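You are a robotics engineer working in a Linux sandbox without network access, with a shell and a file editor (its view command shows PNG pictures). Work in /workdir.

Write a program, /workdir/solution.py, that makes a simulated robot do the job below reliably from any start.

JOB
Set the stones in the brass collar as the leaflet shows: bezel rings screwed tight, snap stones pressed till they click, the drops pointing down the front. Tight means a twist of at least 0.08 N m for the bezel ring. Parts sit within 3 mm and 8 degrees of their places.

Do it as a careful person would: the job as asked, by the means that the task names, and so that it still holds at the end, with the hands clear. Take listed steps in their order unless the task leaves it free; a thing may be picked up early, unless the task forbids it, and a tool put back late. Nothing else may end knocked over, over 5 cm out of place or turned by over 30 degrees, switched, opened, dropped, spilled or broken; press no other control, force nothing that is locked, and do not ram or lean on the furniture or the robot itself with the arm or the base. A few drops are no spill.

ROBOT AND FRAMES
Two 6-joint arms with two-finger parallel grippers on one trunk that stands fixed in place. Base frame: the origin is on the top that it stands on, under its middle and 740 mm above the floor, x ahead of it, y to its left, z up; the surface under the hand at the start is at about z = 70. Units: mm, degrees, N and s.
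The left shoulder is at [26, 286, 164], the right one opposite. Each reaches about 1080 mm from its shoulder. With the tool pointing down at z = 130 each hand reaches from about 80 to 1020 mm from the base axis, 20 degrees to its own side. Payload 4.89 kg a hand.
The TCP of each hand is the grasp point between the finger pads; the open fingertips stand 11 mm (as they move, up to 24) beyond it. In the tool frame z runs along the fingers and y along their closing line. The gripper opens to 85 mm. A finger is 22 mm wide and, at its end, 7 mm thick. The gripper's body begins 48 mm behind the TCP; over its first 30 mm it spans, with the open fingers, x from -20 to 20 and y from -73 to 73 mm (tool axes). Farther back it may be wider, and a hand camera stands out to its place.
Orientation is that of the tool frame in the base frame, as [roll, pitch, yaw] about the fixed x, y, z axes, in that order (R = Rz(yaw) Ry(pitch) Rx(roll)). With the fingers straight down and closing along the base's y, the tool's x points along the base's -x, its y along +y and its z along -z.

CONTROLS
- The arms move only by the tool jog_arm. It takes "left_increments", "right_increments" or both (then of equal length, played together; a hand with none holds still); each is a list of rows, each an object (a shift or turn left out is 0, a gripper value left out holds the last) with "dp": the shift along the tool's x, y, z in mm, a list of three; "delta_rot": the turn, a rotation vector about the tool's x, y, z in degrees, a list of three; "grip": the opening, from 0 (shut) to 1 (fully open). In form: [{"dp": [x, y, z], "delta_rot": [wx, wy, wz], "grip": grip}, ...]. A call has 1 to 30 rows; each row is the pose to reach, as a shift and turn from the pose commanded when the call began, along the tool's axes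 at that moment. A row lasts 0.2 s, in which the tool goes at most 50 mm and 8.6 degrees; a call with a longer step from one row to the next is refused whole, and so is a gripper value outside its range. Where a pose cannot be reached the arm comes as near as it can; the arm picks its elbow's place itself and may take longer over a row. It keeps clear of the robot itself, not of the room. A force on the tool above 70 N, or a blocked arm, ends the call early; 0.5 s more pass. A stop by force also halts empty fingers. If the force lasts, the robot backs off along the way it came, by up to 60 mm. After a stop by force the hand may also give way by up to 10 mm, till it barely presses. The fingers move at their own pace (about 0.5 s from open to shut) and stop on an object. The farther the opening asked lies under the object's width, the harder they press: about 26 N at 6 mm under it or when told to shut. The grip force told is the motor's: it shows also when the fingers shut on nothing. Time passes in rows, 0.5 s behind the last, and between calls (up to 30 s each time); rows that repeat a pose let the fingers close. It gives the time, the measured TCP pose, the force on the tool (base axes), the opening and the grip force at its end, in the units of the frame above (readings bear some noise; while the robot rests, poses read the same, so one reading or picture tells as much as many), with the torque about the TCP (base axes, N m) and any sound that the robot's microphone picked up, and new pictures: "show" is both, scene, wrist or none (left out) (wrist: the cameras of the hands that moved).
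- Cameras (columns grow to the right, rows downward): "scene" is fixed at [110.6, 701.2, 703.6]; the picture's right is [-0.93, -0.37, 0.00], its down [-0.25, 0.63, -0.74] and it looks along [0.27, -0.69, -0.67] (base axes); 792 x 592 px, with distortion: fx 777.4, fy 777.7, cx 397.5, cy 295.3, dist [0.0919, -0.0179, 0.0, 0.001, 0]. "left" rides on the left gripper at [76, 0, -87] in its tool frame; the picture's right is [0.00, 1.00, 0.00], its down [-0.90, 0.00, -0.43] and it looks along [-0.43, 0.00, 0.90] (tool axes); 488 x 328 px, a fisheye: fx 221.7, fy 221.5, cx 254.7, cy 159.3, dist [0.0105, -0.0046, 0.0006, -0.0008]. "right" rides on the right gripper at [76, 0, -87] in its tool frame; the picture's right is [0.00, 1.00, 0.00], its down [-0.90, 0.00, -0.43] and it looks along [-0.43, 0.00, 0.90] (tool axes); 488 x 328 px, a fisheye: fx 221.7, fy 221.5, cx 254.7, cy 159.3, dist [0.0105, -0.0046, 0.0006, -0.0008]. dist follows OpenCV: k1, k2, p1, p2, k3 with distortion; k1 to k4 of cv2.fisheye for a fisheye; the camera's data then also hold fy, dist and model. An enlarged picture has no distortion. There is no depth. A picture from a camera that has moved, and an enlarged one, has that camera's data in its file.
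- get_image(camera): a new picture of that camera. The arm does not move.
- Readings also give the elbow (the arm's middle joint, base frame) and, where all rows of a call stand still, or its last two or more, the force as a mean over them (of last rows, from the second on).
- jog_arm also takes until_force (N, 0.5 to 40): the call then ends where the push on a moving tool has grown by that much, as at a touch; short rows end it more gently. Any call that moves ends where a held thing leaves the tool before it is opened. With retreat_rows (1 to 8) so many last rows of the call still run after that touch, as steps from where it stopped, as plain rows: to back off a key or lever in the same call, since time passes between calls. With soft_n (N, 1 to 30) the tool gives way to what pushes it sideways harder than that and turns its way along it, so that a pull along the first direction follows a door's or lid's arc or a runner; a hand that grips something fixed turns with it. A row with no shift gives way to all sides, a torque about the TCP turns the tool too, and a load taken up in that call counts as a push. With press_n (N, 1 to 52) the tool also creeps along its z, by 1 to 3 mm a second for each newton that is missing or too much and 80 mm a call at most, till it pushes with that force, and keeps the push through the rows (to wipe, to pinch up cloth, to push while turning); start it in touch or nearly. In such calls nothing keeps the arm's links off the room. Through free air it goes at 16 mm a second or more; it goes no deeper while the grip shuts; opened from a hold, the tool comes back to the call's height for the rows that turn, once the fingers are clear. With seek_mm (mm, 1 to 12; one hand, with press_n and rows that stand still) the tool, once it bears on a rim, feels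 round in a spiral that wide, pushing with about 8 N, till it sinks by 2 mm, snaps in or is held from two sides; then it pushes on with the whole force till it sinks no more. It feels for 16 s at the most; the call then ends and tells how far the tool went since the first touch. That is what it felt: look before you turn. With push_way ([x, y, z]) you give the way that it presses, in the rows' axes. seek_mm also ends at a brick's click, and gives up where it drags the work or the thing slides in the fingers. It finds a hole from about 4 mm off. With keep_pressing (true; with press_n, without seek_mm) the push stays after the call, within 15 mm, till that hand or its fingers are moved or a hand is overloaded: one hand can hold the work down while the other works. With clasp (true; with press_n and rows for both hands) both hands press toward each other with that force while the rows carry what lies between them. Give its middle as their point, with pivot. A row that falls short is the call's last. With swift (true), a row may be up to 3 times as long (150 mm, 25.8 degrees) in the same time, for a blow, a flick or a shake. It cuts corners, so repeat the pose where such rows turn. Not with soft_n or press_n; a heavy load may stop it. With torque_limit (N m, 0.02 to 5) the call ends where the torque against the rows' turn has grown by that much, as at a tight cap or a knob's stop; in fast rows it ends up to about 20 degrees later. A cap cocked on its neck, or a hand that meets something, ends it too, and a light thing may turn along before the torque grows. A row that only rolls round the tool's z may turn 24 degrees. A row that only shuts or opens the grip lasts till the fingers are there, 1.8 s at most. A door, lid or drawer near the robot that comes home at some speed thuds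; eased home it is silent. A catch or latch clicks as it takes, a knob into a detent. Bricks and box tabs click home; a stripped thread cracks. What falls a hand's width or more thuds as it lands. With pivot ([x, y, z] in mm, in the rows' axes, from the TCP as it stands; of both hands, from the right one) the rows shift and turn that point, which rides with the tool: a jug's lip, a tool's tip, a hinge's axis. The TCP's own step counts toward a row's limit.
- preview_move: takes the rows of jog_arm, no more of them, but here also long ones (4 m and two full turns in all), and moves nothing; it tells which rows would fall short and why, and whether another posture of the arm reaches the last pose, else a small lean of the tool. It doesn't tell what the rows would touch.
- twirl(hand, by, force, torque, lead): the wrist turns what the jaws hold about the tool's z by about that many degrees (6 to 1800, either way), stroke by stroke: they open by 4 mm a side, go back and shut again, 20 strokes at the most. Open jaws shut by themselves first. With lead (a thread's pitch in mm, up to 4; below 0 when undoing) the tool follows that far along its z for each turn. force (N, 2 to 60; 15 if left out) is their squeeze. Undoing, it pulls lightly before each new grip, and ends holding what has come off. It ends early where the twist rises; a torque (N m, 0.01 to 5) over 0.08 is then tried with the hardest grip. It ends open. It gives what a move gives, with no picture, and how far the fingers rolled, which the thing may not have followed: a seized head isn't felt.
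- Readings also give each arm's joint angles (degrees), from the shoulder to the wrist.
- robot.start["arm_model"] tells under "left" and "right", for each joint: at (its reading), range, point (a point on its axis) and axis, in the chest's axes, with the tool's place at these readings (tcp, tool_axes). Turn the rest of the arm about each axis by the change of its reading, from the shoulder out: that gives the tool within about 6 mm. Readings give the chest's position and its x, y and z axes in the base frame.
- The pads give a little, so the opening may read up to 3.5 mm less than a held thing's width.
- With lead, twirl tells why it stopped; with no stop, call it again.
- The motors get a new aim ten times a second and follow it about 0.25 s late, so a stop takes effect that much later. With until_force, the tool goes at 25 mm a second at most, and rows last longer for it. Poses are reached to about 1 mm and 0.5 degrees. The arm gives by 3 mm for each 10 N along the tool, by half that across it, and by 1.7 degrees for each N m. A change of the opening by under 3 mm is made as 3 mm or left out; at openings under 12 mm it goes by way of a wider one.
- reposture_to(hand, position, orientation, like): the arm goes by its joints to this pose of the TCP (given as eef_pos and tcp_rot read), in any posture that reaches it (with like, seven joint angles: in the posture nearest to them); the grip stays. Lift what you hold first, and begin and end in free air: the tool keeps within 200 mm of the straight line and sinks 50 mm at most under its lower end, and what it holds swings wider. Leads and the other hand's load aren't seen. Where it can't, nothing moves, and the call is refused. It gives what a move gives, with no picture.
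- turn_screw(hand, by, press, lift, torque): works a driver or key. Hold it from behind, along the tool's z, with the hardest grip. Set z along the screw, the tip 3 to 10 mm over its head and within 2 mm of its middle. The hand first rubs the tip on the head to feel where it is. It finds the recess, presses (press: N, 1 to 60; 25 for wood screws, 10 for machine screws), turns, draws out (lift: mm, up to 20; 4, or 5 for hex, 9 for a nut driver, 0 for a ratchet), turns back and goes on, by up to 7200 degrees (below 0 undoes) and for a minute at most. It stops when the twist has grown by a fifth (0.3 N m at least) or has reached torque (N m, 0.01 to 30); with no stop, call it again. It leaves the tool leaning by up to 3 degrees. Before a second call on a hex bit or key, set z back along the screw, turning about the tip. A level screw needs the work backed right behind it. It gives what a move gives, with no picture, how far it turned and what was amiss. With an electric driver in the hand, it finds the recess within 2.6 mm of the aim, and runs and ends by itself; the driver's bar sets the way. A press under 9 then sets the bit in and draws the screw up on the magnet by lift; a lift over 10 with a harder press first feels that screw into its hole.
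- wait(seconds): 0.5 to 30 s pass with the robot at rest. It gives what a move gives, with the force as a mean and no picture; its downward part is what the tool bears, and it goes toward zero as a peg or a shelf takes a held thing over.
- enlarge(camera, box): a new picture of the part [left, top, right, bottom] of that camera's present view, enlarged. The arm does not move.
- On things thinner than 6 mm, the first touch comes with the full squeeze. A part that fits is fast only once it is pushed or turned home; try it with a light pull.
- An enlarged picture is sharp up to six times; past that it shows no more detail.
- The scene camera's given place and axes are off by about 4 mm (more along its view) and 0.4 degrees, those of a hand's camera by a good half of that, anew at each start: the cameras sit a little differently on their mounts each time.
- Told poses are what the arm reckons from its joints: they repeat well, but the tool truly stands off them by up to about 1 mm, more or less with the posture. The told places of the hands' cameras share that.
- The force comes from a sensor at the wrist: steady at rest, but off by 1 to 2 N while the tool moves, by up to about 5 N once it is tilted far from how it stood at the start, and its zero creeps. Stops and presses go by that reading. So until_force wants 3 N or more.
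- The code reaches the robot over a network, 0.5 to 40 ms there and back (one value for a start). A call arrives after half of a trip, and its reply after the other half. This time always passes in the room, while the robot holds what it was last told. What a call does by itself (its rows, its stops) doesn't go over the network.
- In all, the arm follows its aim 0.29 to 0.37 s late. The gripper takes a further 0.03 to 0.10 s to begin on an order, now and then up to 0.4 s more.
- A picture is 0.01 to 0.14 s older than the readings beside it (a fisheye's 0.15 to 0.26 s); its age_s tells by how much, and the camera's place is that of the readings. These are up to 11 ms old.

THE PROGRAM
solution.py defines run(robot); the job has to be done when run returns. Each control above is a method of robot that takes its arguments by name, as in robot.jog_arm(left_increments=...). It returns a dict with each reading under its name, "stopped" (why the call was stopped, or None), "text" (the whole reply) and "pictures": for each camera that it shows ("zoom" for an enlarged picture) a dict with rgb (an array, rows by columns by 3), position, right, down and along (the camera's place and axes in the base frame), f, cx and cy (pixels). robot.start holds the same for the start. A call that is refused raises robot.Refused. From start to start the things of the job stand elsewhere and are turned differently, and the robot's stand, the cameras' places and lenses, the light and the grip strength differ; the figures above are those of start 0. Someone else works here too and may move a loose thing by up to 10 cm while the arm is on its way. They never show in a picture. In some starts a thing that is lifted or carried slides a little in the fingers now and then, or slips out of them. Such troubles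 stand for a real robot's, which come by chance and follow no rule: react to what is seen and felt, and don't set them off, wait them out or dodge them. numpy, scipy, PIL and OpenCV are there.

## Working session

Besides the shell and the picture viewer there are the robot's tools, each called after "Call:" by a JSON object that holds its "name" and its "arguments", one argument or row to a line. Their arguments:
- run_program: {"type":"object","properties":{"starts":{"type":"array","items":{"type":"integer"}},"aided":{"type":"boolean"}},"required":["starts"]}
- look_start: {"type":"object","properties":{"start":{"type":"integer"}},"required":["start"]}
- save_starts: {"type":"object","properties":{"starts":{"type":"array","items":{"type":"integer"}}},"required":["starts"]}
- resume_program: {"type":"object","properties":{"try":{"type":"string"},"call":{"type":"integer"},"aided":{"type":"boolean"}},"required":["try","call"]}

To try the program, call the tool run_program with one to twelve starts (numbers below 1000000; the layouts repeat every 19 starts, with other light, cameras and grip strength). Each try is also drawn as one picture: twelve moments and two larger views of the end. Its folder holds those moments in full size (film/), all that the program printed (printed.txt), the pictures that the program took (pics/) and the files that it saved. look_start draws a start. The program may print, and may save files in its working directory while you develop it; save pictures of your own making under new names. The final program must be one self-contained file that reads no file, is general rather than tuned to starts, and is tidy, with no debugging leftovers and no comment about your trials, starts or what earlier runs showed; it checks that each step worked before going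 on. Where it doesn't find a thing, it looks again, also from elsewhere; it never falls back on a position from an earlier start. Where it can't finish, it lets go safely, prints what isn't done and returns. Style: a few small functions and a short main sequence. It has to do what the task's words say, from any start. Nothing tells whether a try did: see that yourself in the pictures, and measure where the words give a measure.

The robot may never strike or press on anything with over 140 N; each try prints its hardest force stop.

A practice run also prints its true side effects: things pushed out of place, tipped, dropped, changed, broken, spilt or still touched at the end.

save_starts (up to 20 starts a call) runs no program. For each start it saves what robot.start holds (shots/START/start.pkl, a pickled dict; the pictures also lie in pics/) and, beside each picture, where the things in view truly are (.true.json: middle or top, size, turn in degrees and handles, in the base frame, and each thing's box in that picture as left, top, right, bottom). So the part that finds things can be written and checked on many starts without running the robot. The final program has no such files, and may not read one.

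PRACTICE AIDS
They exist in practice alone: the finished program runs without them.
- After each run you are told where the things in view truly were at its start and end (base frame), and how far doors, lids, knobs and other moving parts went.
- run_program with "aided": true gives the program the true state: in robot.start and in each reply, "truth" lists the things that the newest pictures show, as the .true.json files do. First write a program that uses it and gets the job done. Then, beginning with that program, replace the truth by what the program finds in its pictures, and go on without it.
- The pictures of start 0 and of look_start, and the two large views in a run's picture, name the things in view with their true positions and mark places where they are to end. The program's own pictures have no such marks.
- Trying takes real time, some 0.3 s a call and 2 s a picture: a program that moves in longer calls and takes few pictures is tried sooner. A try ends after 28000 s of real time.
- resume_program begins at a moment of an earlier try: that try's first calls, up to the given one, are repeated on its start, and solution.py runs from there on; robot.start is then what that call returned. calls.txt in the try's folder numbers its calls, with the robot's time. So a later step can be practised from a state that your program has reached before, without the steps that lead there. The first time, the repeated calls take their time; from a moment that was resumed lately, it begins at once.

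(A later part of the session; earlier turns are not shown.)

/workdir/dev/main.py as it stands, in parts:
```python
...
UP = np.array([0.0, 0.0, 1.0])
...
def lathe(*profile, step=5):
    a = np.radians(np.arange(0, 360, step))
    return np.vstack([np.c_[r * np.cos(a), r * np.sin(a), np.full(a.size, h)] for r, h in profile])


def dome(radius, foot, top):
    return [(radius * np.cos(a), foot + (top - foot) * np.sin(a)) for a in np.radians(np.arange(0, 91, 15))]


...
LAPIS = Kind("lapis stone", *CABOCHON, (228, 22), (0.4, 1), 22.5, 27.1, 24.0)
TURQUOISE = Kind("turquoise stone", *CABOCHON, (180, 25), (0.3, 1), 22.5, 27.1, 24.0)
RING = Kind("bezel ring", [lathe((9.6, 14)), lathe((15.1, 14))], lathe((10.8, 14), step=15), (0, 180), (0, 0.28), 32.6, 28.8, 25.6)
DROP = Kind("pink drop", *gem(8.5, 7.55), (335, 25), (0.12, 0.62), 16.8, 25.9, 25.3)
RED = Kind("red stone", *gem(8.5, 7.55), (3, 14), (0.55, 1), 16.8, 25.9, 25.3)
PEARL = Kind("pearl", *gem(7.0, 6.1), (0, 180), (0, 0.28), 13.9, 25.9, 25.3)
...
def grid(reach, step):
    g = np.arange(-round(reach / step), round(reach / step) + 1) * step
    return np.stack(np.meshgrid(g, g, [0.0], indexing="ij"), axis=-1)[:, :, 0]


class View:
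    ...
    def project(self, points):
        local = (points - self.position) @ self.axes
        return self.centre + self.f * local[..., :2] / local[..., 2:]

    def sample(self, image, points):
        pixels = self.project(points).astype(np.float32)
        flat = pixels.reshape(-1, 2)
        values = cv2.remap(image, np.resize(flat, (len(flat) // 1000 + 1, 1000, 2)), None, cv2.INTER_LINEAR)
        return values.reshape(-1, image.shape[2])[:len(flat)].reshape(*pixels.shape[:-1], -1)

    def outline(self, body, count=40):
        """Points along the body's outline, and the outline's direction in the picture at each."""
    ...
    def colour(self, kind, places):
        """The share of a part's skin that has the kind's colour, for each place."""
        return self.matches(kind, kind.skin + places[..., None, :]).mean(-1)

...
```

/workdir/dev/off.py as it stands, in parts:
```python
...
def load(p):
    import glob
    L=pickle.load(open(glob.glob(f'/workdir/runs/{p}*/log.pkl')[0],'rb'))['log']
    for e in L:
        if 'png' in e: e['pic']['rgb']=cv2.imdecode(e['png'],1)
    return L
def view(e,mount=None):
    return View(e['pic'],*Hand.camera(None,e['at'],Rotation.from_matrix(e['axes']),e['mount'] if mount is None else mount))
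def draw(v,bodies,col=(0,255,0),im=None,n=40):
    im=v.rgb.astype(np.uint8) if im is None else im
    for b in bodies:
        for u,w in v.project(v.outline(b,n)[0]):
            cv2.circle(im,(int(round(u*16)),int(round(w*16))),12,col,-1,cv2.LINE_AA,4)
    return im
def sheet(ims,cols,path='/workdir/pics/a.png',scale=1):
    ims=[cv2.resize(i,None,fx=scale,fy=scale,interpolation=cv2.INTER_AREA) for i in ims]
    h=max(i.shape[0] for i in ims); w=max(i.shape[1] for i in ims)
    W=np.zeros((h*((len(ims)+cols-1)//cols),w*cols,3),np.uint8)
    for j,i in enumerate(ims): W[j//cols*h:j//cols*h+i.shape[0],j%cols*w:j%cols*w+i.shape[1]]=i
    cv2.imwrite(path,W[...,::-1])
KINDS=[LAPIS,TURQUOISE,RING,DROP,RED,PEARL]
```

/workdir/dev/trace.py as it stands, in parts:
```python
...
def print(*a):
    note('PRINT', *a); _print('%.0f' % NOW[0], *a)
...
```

View /workdir/pics/a.png

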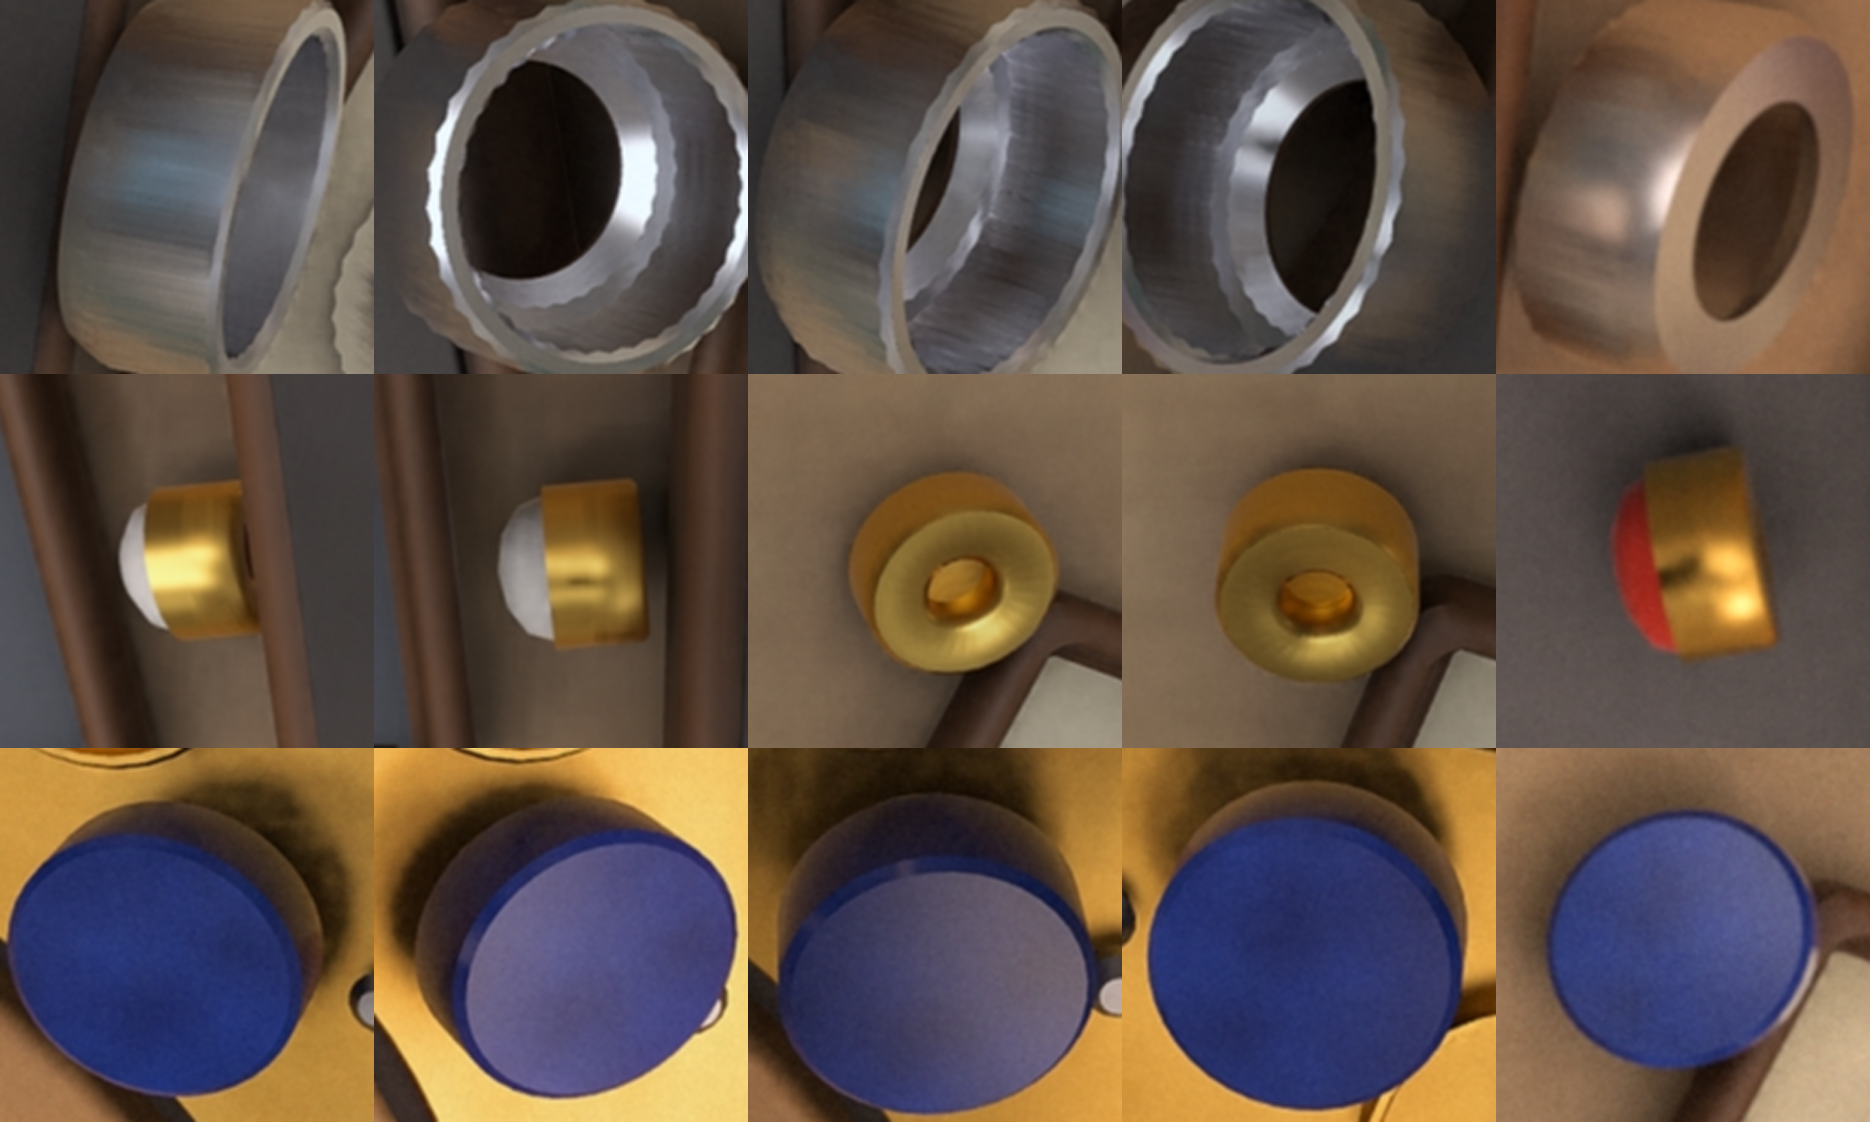

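```bash
cd /workdir; cat > dev/lie.py <<'E'
from off import *
import sys, time, functools
@functools.lru_cache(64)
def slopes(self, sigma):
    image = cv2.GaussianBlur(np.sqrt(self.rgb), (0, 0), sigma)
    return [cv2.Sobel(image, -1, *way) * (sigma / 8) for way in ((1, 0), (0, 1))]
def votes(self, bodies, shifts, blur):
    sigma = max(0.9, round(blur * self.f / np.linalg.norm(bodies[0].mean(0) - self.position)))
    total = 0
    for body in bodies:
        points, along = self.outline(body)
        du, dv = (self.sample(slope, points + shifts[..., None, :]) for slope in slopes(self, sigma))
        a, b = along[:, :1], along[:, 1:]
        edge = np.linalg.norm(du * b - dv * a, axis=-1) - np.linalg.norm(du * a + dv * b, axis=-1)
        total = total + 1 / (np.sqrt(np.maximum(edge, 0)).mean(-1) + 1e-6)
    return len(bodies) / total
stone = lathe((10.4, 0), (11.2, 0.8), *dome(11.2, 8.5, 15), step=10)
ring = lathe((15.1, 0), (16.3, 1.2), (16.3, 9), (15.1, 14), step=10)
def gemm(rim, r):
    hull = lathe((rim, 0), (rim, 8), *dome(r, 8, 12.5), step=10)
    return [hull, lathe(*dome(r, 8, 12.5), step=10)], [hull, lathe((rim, 0)), lathe((3.3, 0))]
M = {LAPIS: ([stone], [stone, lathe((10.4, 0))]), RING: ([ring, lathe((9.6, 14)), lathe((15.1, 14))], [ring, lathe((13.9, 0))]), RED: gemm(8.5, 7.55), PEARL: gemm(7, 6.1)}
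M[TURQUOISE] = M[LAPIS]; M[DROP] = M[RED]
def cube(reach, step):
    g = np.arange(-round(reach / step), round(reach / step) + 1) * step
    return np.stack(np.meshgrid(g, g, g), -1).reshape(-1, 3)
def onto(axis):
    return Rotation.align_vectors(axis, UP)[0]
def sphere(n):
    z = np.linspace(1, -1, n); a = np.arange(n) * 2.39996
    return np.c_[np.sqrt(1 - z * z) * np.cos(a), np.sqrt(1 - z * z) * np.sin(a), z]
def best(kind, views, centre, axis, reach, step, blur=None):
    shifts, total = cube(reach, step), 0
    R = onto(axis)
    for v in views:
        bodies = M[kind][int(axis @ (v.position - centre) < 0)]
        total = total + np.log(votes(v, [R.apply(b - 7 * UP) + centre for b in bodies], shifts, blur or 0.7 * step))
    return np.exp(total.max() / len(views)), centre + shifts[total.argmax()], axis
first = lambda t: t[0]
def lie(kind, views, rough, verbose=False):
    rng = np.random.default_rng(0)
    c = np.r_[rough[:2], 22]
    fits = [best(kind, views, c, a, 16, 2) for a in sphere(20)]
    c = max(fits, key=first)[1]
    fits = sorted((best(kind, views, c, a, 4, 1) for a in sphere(150)), key=first)[::-1]
    out = []
    for side in (1, -1):
      for f in [f for f in fits if f[2] @ fits[0][2] * side > 0][:2]:
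        f = (0, f[1], f[2])
        for spread in np.geomspace(0.2, 0.04, 25):
            a = f[2] + spread * rng.normal(size=3) * (f[0] > 0)
            f = max(f, best(kind, views, f[1], a / np.linalg.norm(a), 0.8, 0.4), key=first)
        out.append(f)
    return sorted(out, key=first)[::-1]
tilt = lambda a: np.degrees(np.arccos(np.clip(a[2], -1, 1)))
def cases(runs):
    for run in runs:
        L = load(run); grp = []
        for i, e in enumerate(L + [dict(tag='')]):
            if e['tag'] == 'fallen': grp.append((i, e))
            elif grp:
                yield run, grp; grp = []
if __name__ == '__main__':
    J = eval(sys.argv[1]); ims = []
    for run, grp in cases(sys.argv[2:]):
        es = [e for i, e in grp if e['j'] in J]; e = es[0]; kind = [k for k in KINDS if k.name == e['kind']][0]
        views = [view(e) for e in es]; t = time.time()
        out = lie(kind, views, e['rough'] + [3, -3, 0])
        s, c, a = out[0]; opp = [o for o in out if o[2] @ a < 0]
        print(run[-3:], grp[0][0], f"{kind.name:16s} n={len(views)} true {e['truth']['tilt']:3d} est {tilt(a):3.0f} s {s:.2f} opp {opp[0][0] if opp else 0:.2f} dc", c - e['truth']['centre'], '%.1fs' % (time.time() - t), 'BAD' if abs(tilt(a) - e['truth']['tilt']) > 15 else '', flush=True)
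E
(python dev/lie.py "(0,1,2)" 028_start163 028_start144 > /tmp/l1.txt & python dev/lie.py "(0,1,2)" 028_start140 028_start159 > /tmp/l2.txt; wait); cat /tmp/l1.txt /tmp/l2.txt
```

```text
163 33 lapis stone      n=3 true 174 est   7 s 1.10 opp 1.01 dc [0. 0. 5.] 6.6s BAD
163 41 turquoise stone  n=3 true  16 est  13 s 1.19 opp 0.00 dc [-0.6 -0.4  0. ] 6.4s 
163 49 bezel ring       n=3 true  40 est  40 s 0.71 opp 0.43 dc [0.2 0.  0.8] 11.5s 
163 57 turquoise stone  n=3 true  16 est  11 s 1.16 opp 0.90 dc [-0.4  0.   0.2] 7.0s 
163 65 bezel ring       n=3 true   9 est   9 s 1.15 opp 0.59 dc [-0.2 -0.4  0.6] 11.7s 
163 73 bezel ring       n=3 true  10 est   7 s 1.17 opp 0.54 dc [-0.2  0.   0.8] 11.6s 
163 81 red stone        n=3 true   0 est   1 s 1.06 opp 0.68 dc [-0.8 -0.4  2. ] 10.7s 
163 89 pearl            n=3 true 136 est 135 s 0.74 opp 0.69 dc [-1.2  0.4 -0.2] 10.7s 
163 97 pink drop        n=1 true 162 est 161 s 0.94 opp 0.85 dc [-3.2 -2.8  0.8] 3.5s 
163 102 red stone        n=2 true   0 est   3 s 1.20 opp 0.90 dc [-0.6  0.2  1.2] 7.1s 
163 109 pearl            n=3 true   0 est   3 s 0.98 opp 0.77 dc [0.  0.  1.8] 11.0s 
163 117 pink drop        n=1 true  90 est  68 s 0.55 opp 0.54 dc [-1.4 -2.6  4.2] 3.9s BAD
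144 30 lapis stone      n=3 true   8 est   6 s 0.93 opp 0.77 dc [ 0.6  0.  -0.6] 6.5s 
144 38 turquoise stone  n=3 true   0 est   3 s 0.92 opp 0.72 dc [ 1.   0.4 -1.4] 6.1s 
144 46 bezel ring       n=3 true   8 est   7 s 0.93 opp 0.51 dc [-0.8  0.   0.4] 10.1s 
144 54 turquoise stone  n=2 true   0 est   5 s 0.86 opp 0.74 dc [ 0. -1. -1.] 4.2s 
144 61 bezel ring       n=3 true   0 est   0 s 0.88 opp 0.47 dc [ 0.6  0.  -0.2] 12.1s 
144 69 bezel ring       n=2 true   5 est   6 s 1.29 opp 0.72 dc [0.  0.  0.4] 7.8s 
140 30 lapis stone      n=3 true 149 est  29 s 0.99 opp 0.84 dc [ 0.4 -1.6  1.8] 6.7s BAD
140 38 turquoise stone  n=3 true   0 est 110 s 0.42 opp 0.30 dc [ -8.2 -17.   -1.6] 6.7s BAD
140 48 bezel ring       n=3 true  28 est  28 s 0.82 opp 0.44 dc [1.  0.4 0.6] 11.3s 
140 56 turquoise stone  n=3 true 174 est  38 s 0.79 opp 0.79 dc [1.4 1.6 6. ] 6.8s BAD
140 64 bezel ring       n=3 true  28 est  28 s 0.77 opp 0.44 dc [1. 0. 0.] 11.8s 
140 72 bezel ring       n=3 true   0 est   2 s 1.35 opp 0.61 dc [1.  0.  0.2] 11.7s 
140 80 red stone        n=3 true   0 est   4 s 0.84 opp 0.57 dc [ 1.   0.  -0.6] 10.6s 
140 88 pearl            n=3 true 111 est 113 s 0.74 opp 0.57 dc [-1.4 -0.6  0.4] 10.9s 
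140 96 pink drop        n=2 true  90 est 117 s 0.78 opp 0.45 dc [ -1.2 -10.8  -3.8] 6.9s BAD
140 103 red stone        n=3 true  90 est  88 s 0.76 opp 0.00 dc [ 0.2 -0.8 -0.4] 11.2s 
140 111 pearl            n=3 true 112 est 109 s 0.68 opp 0.55 dc [-0.6 -1.  -0.4] 11.0s 
159 30 lapis stone      n=3 true  15 est  16 s 1.00 opp 0.79 dc [-0.4  0.4 -0.4] 6.4s 
159 38 turquoise stone  n=3 true   0 est   3 s 1.00 opp 0.75 dc [-0.4  0.4 -1.6] 6.7s 
159 46 bezel ring       n=3 true   4 est   3 s 1.15 opp 0.55 dc [0.  0.4 0. ] 11.6s 
159 54 turquoise stone  n=3 true   7 est   4 s 0.93 opp 0.76 dc [ 0.8  1.  -0.4] 8.0s 
159 62 bezel ring       n=3 true 126 est  88 s 0.44 opp 0.40 dc [  6.4   6.  -15.4] 10.4s BAD
159 73 red stone        n=3 true 171 est 168 s 0.85 opp 0.81 dc [-0.2  0.8 -1.2] 10.2s 
159 81 pearl            n=3 true  90 est  25 s 0.73 opp 0.56 dc [-0.2  1.   2.2] 9.8s BAD
159 89 pink drop        n=3 true   0 est   7 s 0.64 opp 0.57 dc [-2.2  3.  -0.2] 10.3s 
159 97 red stone        n=3 true  75 est  22 s 0.54 opp 0.41 dc [-10. -20.   5.] 10.5s BAD
159 105 pearl            n=3 true  90 est  27 s 0.68 opp 0.57 dc [0. 0. 2.] 9.8s BAD
159 113 pink drop        n=3 true   0 est  12 s 0.90 opp 0.71 dc [ 0.4 -3.6  0.8] 10.2s 
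```

```bash
cd /workdir; cat > dev/lie2.py <<'E'
from lie import *
ims=[]
want=eval(sys.argv[1])
for run,grp in cases(sorted({f'028_start{r}' for r,i in want})):
    if (int(run[-3:]),grp[0][0]) not in want: continue
    es=[e for i,e in grp if e['j'] in (0,1,2)]; e=es[0]; kind=[k for k in KINDS if k.name==e['kind']][0]
    views=[view(e) for e in es]
    s,c,a=lie(kind,views,e['rough']+[3,-3,0])[0]
    for v in (views+views)[:3]:
        im=draw(v,[onto(a).apply(b-7*UP)+c for b in M[kind][int(a@(v.position-c)<0)]],n=24)
        u,w=v.project(np.array(e['truth']['centre'],float))
        ims.append(cv2.resize(cv2.getRectSubPix(im,(200,200),(float(u),float(w))),None,fx=1.5,fy=1.5))
sheet(ims,6)
E
python dev/lie2.py "[(163,33),(140,30),(140,56),(159,62),(159,81),(159,97),(159,105),(140,38)]"
```

```text
(no output)
```

View /workdir/pics/a.png

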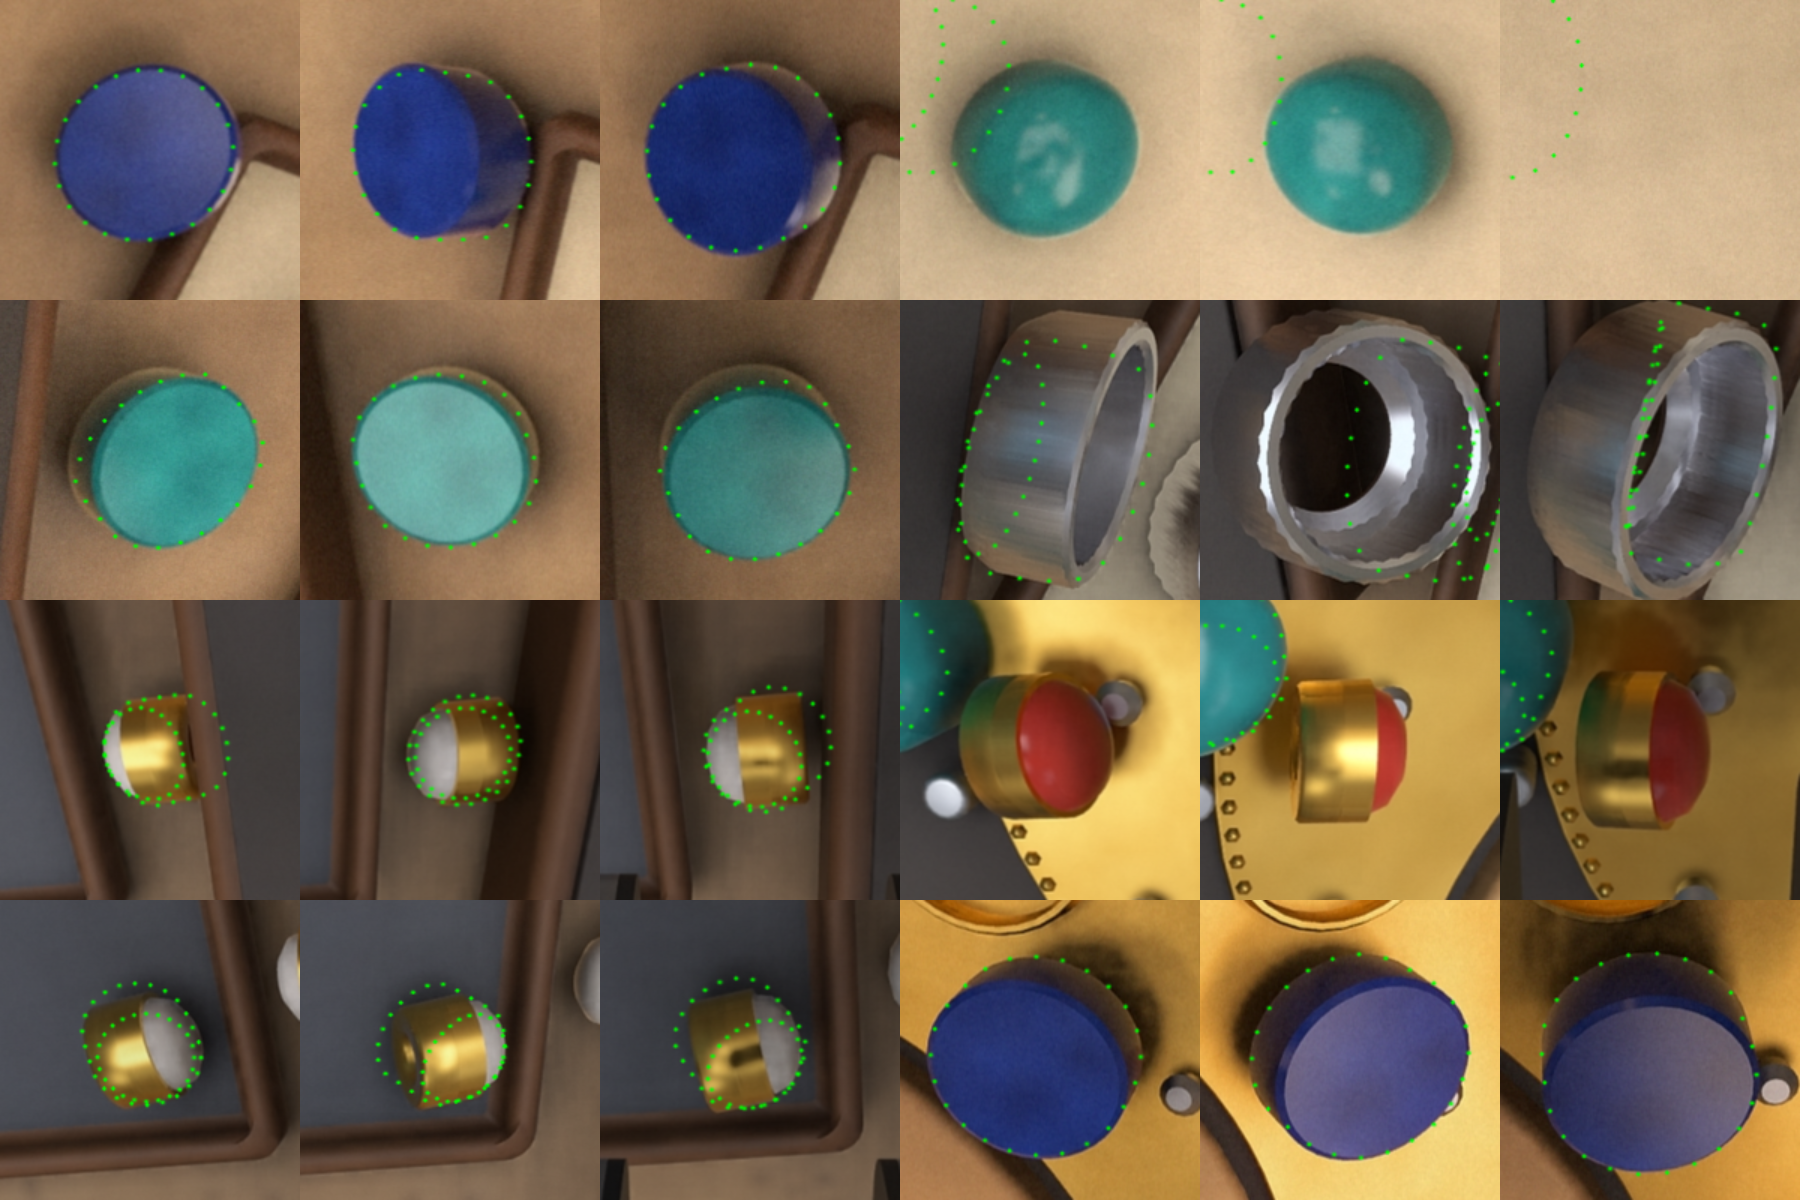

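```bash
cd /workdir; cat > dev/lie3.py <<'E'
import lie as Q
from lie import *
disc = lambda r, h: lathe((r, h), step=10)
def gemm(rim, r):
    hull = lathe((rim, 0), (rim, 8), *dome(r, 8, 12.5), step=10); dm = lathe(*dome(r, 8, 12.5), step=10)
    return [lathe((rim, 8), *dome(r, 8, 12.5), step=10), dm], [hull, lathe((rim, 0), (rim, 8), step=10)], [disc(rim, 0), disc(3.3, 0)]
M = {LAPIS: ([stone], [stone], [disc(11.2, 0.8)]), RING: ([disc(9.6, 14), disc(15.1, 14)], [ring], [disc(13.9, 0), disc(16, 0.5)]), RED: gemm(8.5, 7.55), PEARL: gemm(7, 6.1)}
M[TURQUOISE] = M[LAPIS]; M[DROP] = M[RED]
def shown(kind, v, centre, axis):
    ray = v.position - centre; c = axis @ ray / np.linalg.norm(ray)
    R = onto(axis)
    return [R.apply(b - 7 * UP) + centre for b in M[kind][np.digitize(-c, (-0.35, 0.35))]]
def best(kind, views, centre, axis, reach, step, blur=None):
    shifts, total = cube(reach, step), 0
    for v in views:
        total = total + np.log(votes(v, shown(kind, v, centre, axis), shifts, blur or 0.6 * step))
    return np.exp(total.max() / len(views)), centre + shifts[total.argmax()], axis
def lie(kind, views, rough):
    rng = np.random.default_rng(0)
    c = np.r_[rough[:2], 22]
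    fits = sorted((best(kind, views, c, a, 16, 2) for a in sphere(40)), key=first)[::-1]
    c = fits[0][1]
    fits += []
    fits = sorted([best(kind, views, f[1], f[2], 2, 1) for f in fits] + [best(kind, views, c, a, 6, 1) for a in sphere(150)], key=first)[::-1]
    out = []
    while fits and len(out) < 5:
        f = fits[0]; fits = [g for g in fits if g[2] @ f[2] < 0.8]
        f = (0, f[1], f[2])
        for spread in np.geomspace(0.2, 0.04, 25):
            a = f[2] + spread * rng.normal(size=3) * (f[0] > 0)
            f = max(f, best(kind, views, f[1], a / np.linalg.norm(a), 0.8, 0.4), key=first)
        out.append(f)
    return sorted(out, key=first)[::-1]
if __name__ == '__main__':
    J = eval(sys.argv[1]); ims = []
    for run, grp in cases(sys.argv[2:]):
        es = [e for i, e in grp if e['j'] in J]; e = es[0]; kind = [k for k in KINDS if k.name == e['kind']][0]
        views = [view(e) for e in es]; t = time.time()
        out = lie(kind, views, e['rough'] + [3, -3, 0])
        s, c, a = out[0]
        print(run[-3:], grp[0][0], f"{kind.name:16s} n={len(views)} true {e['truth']['tilt']:3d} est", ' '.join(f"{tilt(o[2]):3.0f}:{o[0]:.2f}" for o in out), "dc", c - e['truth']['centre'], '%.1fs' % (time.time() - t), 'BAD' if abs(tilt(a) - e['truth']['tilt']) > 15 else '', flush=True)
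E
(python dev/lie3.py "(0,1,2)" 028_start163 028_start144 > /tmp/l1.txt & python dev/lie3.py "(0,1,2)" 028_start140 028_start159 > /tmp/l2.txt; wait); cat /tmp/l1.txt /tmp/l2.txt
```

```text
163 33 lapis stone      n=3 true 174 est 170:1.11   7:1.11   6:1.10  38:0.97  43:0.85 dc [ 0.  -0.4  1.8] 14.7s 
163 41 turquoise stone  n=3 true  16 est  13:1.19  41:1.07  39:1.05  39:1.05  52:0.97 dc [-0.6 -0.4  0. ] 12.0s 
163 49 bezel ring       n=3 true  40 est  40:0.75  99:0.36 116:0.35 166:0.32  19:0.31 dc [0.2 0.  1.2] 33.1s 
163 57 turquoise stone  n=3 true  16 est   9:1.16  39:1.04  41:1.03  43:1.03  44:0.97 dc [-0.4  0.   0. ] 11.3s 
163 65 bezel ring       n=3 true   9 est  11:1.36  16:1.03  48:0.56 170:0.55  27:0.51 dc [ 0.2 -0.4  0.6] 29.8s 
163 73 bezel ring       n=3 true  10 est  11:1.52  12:1.17  47:0.58  52:0.54  52:0.53 dc [0.2 0.  0.6] 23.0s 
163 81 red stone        n=3 true   0 est   3:1.25   2:1.24   7:1.05  72:0.76  62:0.74 dc [-1.  -0.4  1.6] 22.1s 
163 89 pearl            n=3 true 136 est  79:0.67 120:0.64  61:0.59  69:0.55  97:0.53 dc [-1.4  0.4  1. ] 25.3s BAD
163 97 pink drop        n=1 true 162 est 158:0.95 118:0.92  64:0.90  14:0.84  34:0.73 dc [-6.   1.2 10.2] 6.7s 
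163 102 red stone        n=2 true   0 est   2:1.43   1:1.35  43:0.98  52:0.93  65:0.91 dc [-0.8  0.2  1.2] 16.3s 
163 109 pearl            n=3 true   0 est   2:1.11   2:1.11   0:1.10   5:1.08  15:0.94 dc [0.2 0.  1.4] 21.9s 
163 117 pink drop        n=1 true  90 est  92:0.56  48:0.55  61:0.50  38:0.50  56:0.48 dc [ 1.4  3.8 -0.8] 6.9s 
144 30 lapis stone      n=3 true   8 est   7:0.86  50:0.82  50:0.81 175:0.76  43:0.70 dc [ 0.6 -0.4 -0.6] 12.1s 
144 38 turquoise stone  n=3 true   0 est   2:0.86 176:0.77  53:0.76  46:0.75  40:0.73 dc [ 0.6  0.4 -0.8] 11.5s 
144 46 bezel ring       n=3 true   8 est   8:1.13  51:0.48 172:0.48 158:0.42  64:0.42 dc [-0.4  0.   0.4] 16.2s 
144 54 turquoise stone  n=2 true   0 est   6:0.77  49:0.71 177:0.71  51:0.70  35:0.64 dc [ 0. -1. -1.] 6.9s 
144 61 bezel ring       n=3 true   0 est   0:0.96  66:0.47  44:0.47  43:0.46 148:0.43 dc [ 1.   0.  -0.6] 20.2s 
144 69 bezel ring       n=2 true   5 est   5:1.67  52:0.74  42:0.63 134:0.58 146:0.55 dc [ 0.  -0.2  0.2] 11.7s 
140 30 lapis stone      n=3 true 149 est 149:0.97  27:0.92  29:0.92  38:0.92  59:0.82 dc [0.6 0.  0.2] 13.2s 
140 38 turquoise stone  n=3 true   0 est  18:0.40  47:0.38 177:0.38  47:0.36 110:0.35 dc [ 0.2  0.2 -1.6] 14.7s BAD
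140 48 bezel ring       n=3 true  28 est  28:0.91  30:0.84 101:0.41 157:0.40  44:0.39 dc [1.  0.  0.6] 29.1s 
140 56 turquoise stone  n=3 true 174 est 177:0.94   2:0.84  41:0.77  48:0.77  33:0.75 dc [0.4 0.6 1.4] 12.3s 
140 64 bezel ring       n=3 true  28 est  28:0.87  38:0.43 102:0.40  16:0.40 158:0.39 dc [1.4 0.  0.2] 28.4s 
140 72 bezel ring       n=3 true   0 est   2:1.61 179:0.66  36:0.65  37:0.62 137:0.46 dc [1.  0.  0.4] 33.3s 
140 80 red stone        n=3 true   0 est  10:0.89  10:0.88  10:0.81  54:0.67  26:0.66 dc [0.6 0.  0.8] 24.3s 
140 88 pearl            n=3 true 111 est 111:0.71  44:0.65  43:0.64  12:0.52  97:0.52 dc [-1.  -0.6 -0.2] 21.0s 
140 96 pink drop        n=2 true  90 est   5:0.72  43:0.63  26:0.62  83:0.62  82:0.61 dc [ 11.4 -18.8   0.4] 15.6s BAD
140 103 red stone        n=3 true  90 est  89:0.66  39:0.56  93:0.54  41:0.52  19:0.45 dc [ 0.2 -0.8 -0.6] 23.3s 
140 111 pearl            n=3 true 112 est 110:0.64  43:0.63  41:0.62  98:0.56  58:0.48 dc [-1.  -0.6 -0.2] 24.9s 
159 30 lapis stone      n=3 true  15 est  10:1.00  52:0.91  54:0.90 164:0.87  47:0.86 dc [-0.4  0.  -0.2] 10.5s 
159 38 turquoise stone  n=3 true   0 est   3:0.94  51:0.81 175:0.78  48:0.75  51:0.73 dc [-0.4  0.4 -1.6] 10.1s 
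159 46 bezel ring       n=3 true   4 est   2:1.30 176:0.57  97:0.49  36:0.48  80:0.47 dc [0.4 0.4 0. ] 17.7s 
159 54 turquoise stone  n=3 true   7 est   5:0.85  51:0.77  49:0.75 176:0.73  52:0.67 dc [ 0.6  1.  -0.6] 11.0s 
159 62 bezel ring       n=3 true 126 est 123:0.69  79:0.46  84:0.42  54:0.40 121:0.34 dc [-1.   0.4  0.8] 16.5s 
159 73 red stone        n=3 true 171 est 167:0.85 180:0.71   8:0.69  64:0.55  52:0.52 dc [-0.2  1.  -1.4] 19.5s 
159 81 pearl            n=3 true  90 est  30:0.73  27:0.73  28:0.71  28:0.71  50:0.50 dc [0.4 1.  2.2] 19.8s BAD
159 89 pink drop        n=3 true   0 est   4:0.75  32:0.59  43:0.59  72:0.58  78:0.51 dc [-2.8  3.4  1.2] 19.5s 
159 97 red stone        n=3 true  75 est  29:0.59  33:0.49  98:0.47  51:0.45  25:0.45 dc [ 0.2 -1.   1.2] 18.9s BAD
159 105 pearl            n=3 true  90 est  89:0.74  27:0.64  28:0.60 107:0.56  65:0.51 dc [-0.4  1.4  0. ] 19.8s 
159 113 pink drop        n=3 true   0 est   1:0.97   5:0.97  13:0.89  16:0.87  16:0.86 dc [ 0.4 -3.6  1. ] 19.5s 
```

```bash
cd /workdir; cat > dev/wide2.py <<'E'
from lie3 import *
names = {LAPIS: 'lapis', TURQUOISE: 'turquoise', RING: 'bezel', DROP: 'pink', RED: 'red', PEARL: 'pearl'}
N=int(sys.argv[1]); STEP=float(sys.argv[2]); BLUR=float(sys.argv[3])
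for run in sys.argv[4:]:
    L=load(run)
    for i,e in enumerate(L):
        if e['tag']!='wide' or i+1>=len(L) or L[i+1]['tag']!='fallen' or L[i+1]['truth']['tilt']<12: continue
        kind=[k for k in KINDS if k.name==L[i+1]['kind']][0]; T=L[i+1]['truth']; v=view(e); c=e['P']+8*UP; t=time.time()
        shifts=grid(200,STEP)
        sc=np.max([votes(v,shown(kind,v,c,a),shifts,BLUR) for a in sphere(N)],0)
        col=v.colour(kind,e['P']+shifts)
        p=np.array(T['centre'],float); p=v.position+(p-v.position)*(v.position[2]-c[2])/(v.position[2]-p[2])
        near=np.linalg.norm(c+shifts-p,axis=-1)<7
        others=np.zeros_like(near)
        for o in e['truth']:
            if o['name'].startswith(names[kind]):
                q=np.array(o['centre'],float); q=v.position+(q-v.position)*(v.position[2]-c[2])/(v.position[2]-q[2]); others|=np.linalg.norm(c+shifts-q,axis=-1)<20
        out=[]
        up=votes(v,[b+e['P'] for b in kind.bodies],shifts,1.0)*col
        for s in (up,sc,sc*col,sc*(0.5+0.5*col)):
            pk=(s==cv2.dilate(s,np.ones((11,11))))&~others
            out.append(f"{s[near].max():.2f}/{s[pk].max():.2f} r{(s[pk]>s[near].max()).sum():<3d}")
        print(run[-3:],i,f"{kind.name:16s} {T['tilt']:3d}",' | '.join(out),'%.0fs'%(time.time()-t),flush=True)
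E
(python dev/wide2.py 30 2.5 1.2 028_start163 028_start144 028_start159 > /tmp/l1.txt & python dev/wide2.py 30 2.5 1.2 028_start140  > /tmp/l2.txt; wait); cat /tmp/l1.txt /tmp/l2.txt
```

```text
163 32 lapis stone      174 0.68/0.00 r0   | 1.28/1.22 r0   | 0.79/0.00 r0   | 1.03/0.61 r0   7s
163 40 turquoise stone   16 1.00/0.10 r0   | 1.19/1.28 r3   | 1.19/0.13 r0   | 1.19/0.64 r0   5s
163 48 bezel ring        40 0.18/0.36 r17  | 0.59/0.92 r32  | 0.19/0.56 r20  | 0.35/0.57 r31  9s
163 56 turquoise stone   16 0.97/0.12 r0   | 1.14/1.26 r3   | 1.14/0.13 r0   | 1.14/0.63 r0   5s
163 88 pearl            136 0.00/0.44 r87  | 0.80/1.29 r10  | 0.00/0.70 r75  | 0.40/0.78 r29  10s
163 96 pink drop        162 0.00/0.01 r9   | 0.93/1.27 r8   | 0.00/0.02 r8   | 0.47/0.63 r8   11s
140 29 lapis stone      149 0.82/0.00 r0   | 0.88/1.34 r6   | 0.88/0.00 r0   | 0.88/0.67 r0   6s
140 47 bezel ring        28 1.34/0.44 r0   | 1.44/0.99 r0   | 1.43/0.50 r0   | 1.43/0.56 r0   9s
140 55 turquoise stone  174 0.19/0.00 r0   | 1.05/1.41 r4   | 0.26/0.00 r0   | 0.66/0.70 r2   5s
140 63 bezel ring        28 1.40/0.37 r0   | 1.44/0.98 r0   | 1.44/0.52 r0   | 1.44/0.58 r0   8s
140 87 pearl            111 0.00/0.35 r62  | 0.86/1.02 r7   | 0.00/0.66 r58  | 0.43/0.66 r19  11s
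140 95 pink drop         90 0.14/0.02 r0   | 0.87/1.31 r5   | 0.15/0.02 r0   | 0.47/0.65 r5   11s
140 102 red stone         90 0.27/0.02 r0   | 0.86/1.27 r6   | 0.29/0.03 r0   | 0.57/0.63 r1   11s
140 110 pearl            112 0.00/0.39 r63  | 0.89/1.08 r7   | 0.00/0.67 r60  | 0.45/0.67 r12  10sTraceback (most recent call last):
  File "/workdir/dev/wide2.py", line 22, in <module>
    out.append(f"{s[near].max():.2f}/{s[pk].max():.2f} r{(s[pk]>s[near].max()).sum():<3d}")
                  ~~~~~~~~~~~^^
    return umr_maximum(a, axis, None, out, keepdims, initial, where)
ValueError: zero-size array to reduction operation maximum which has no identity
```

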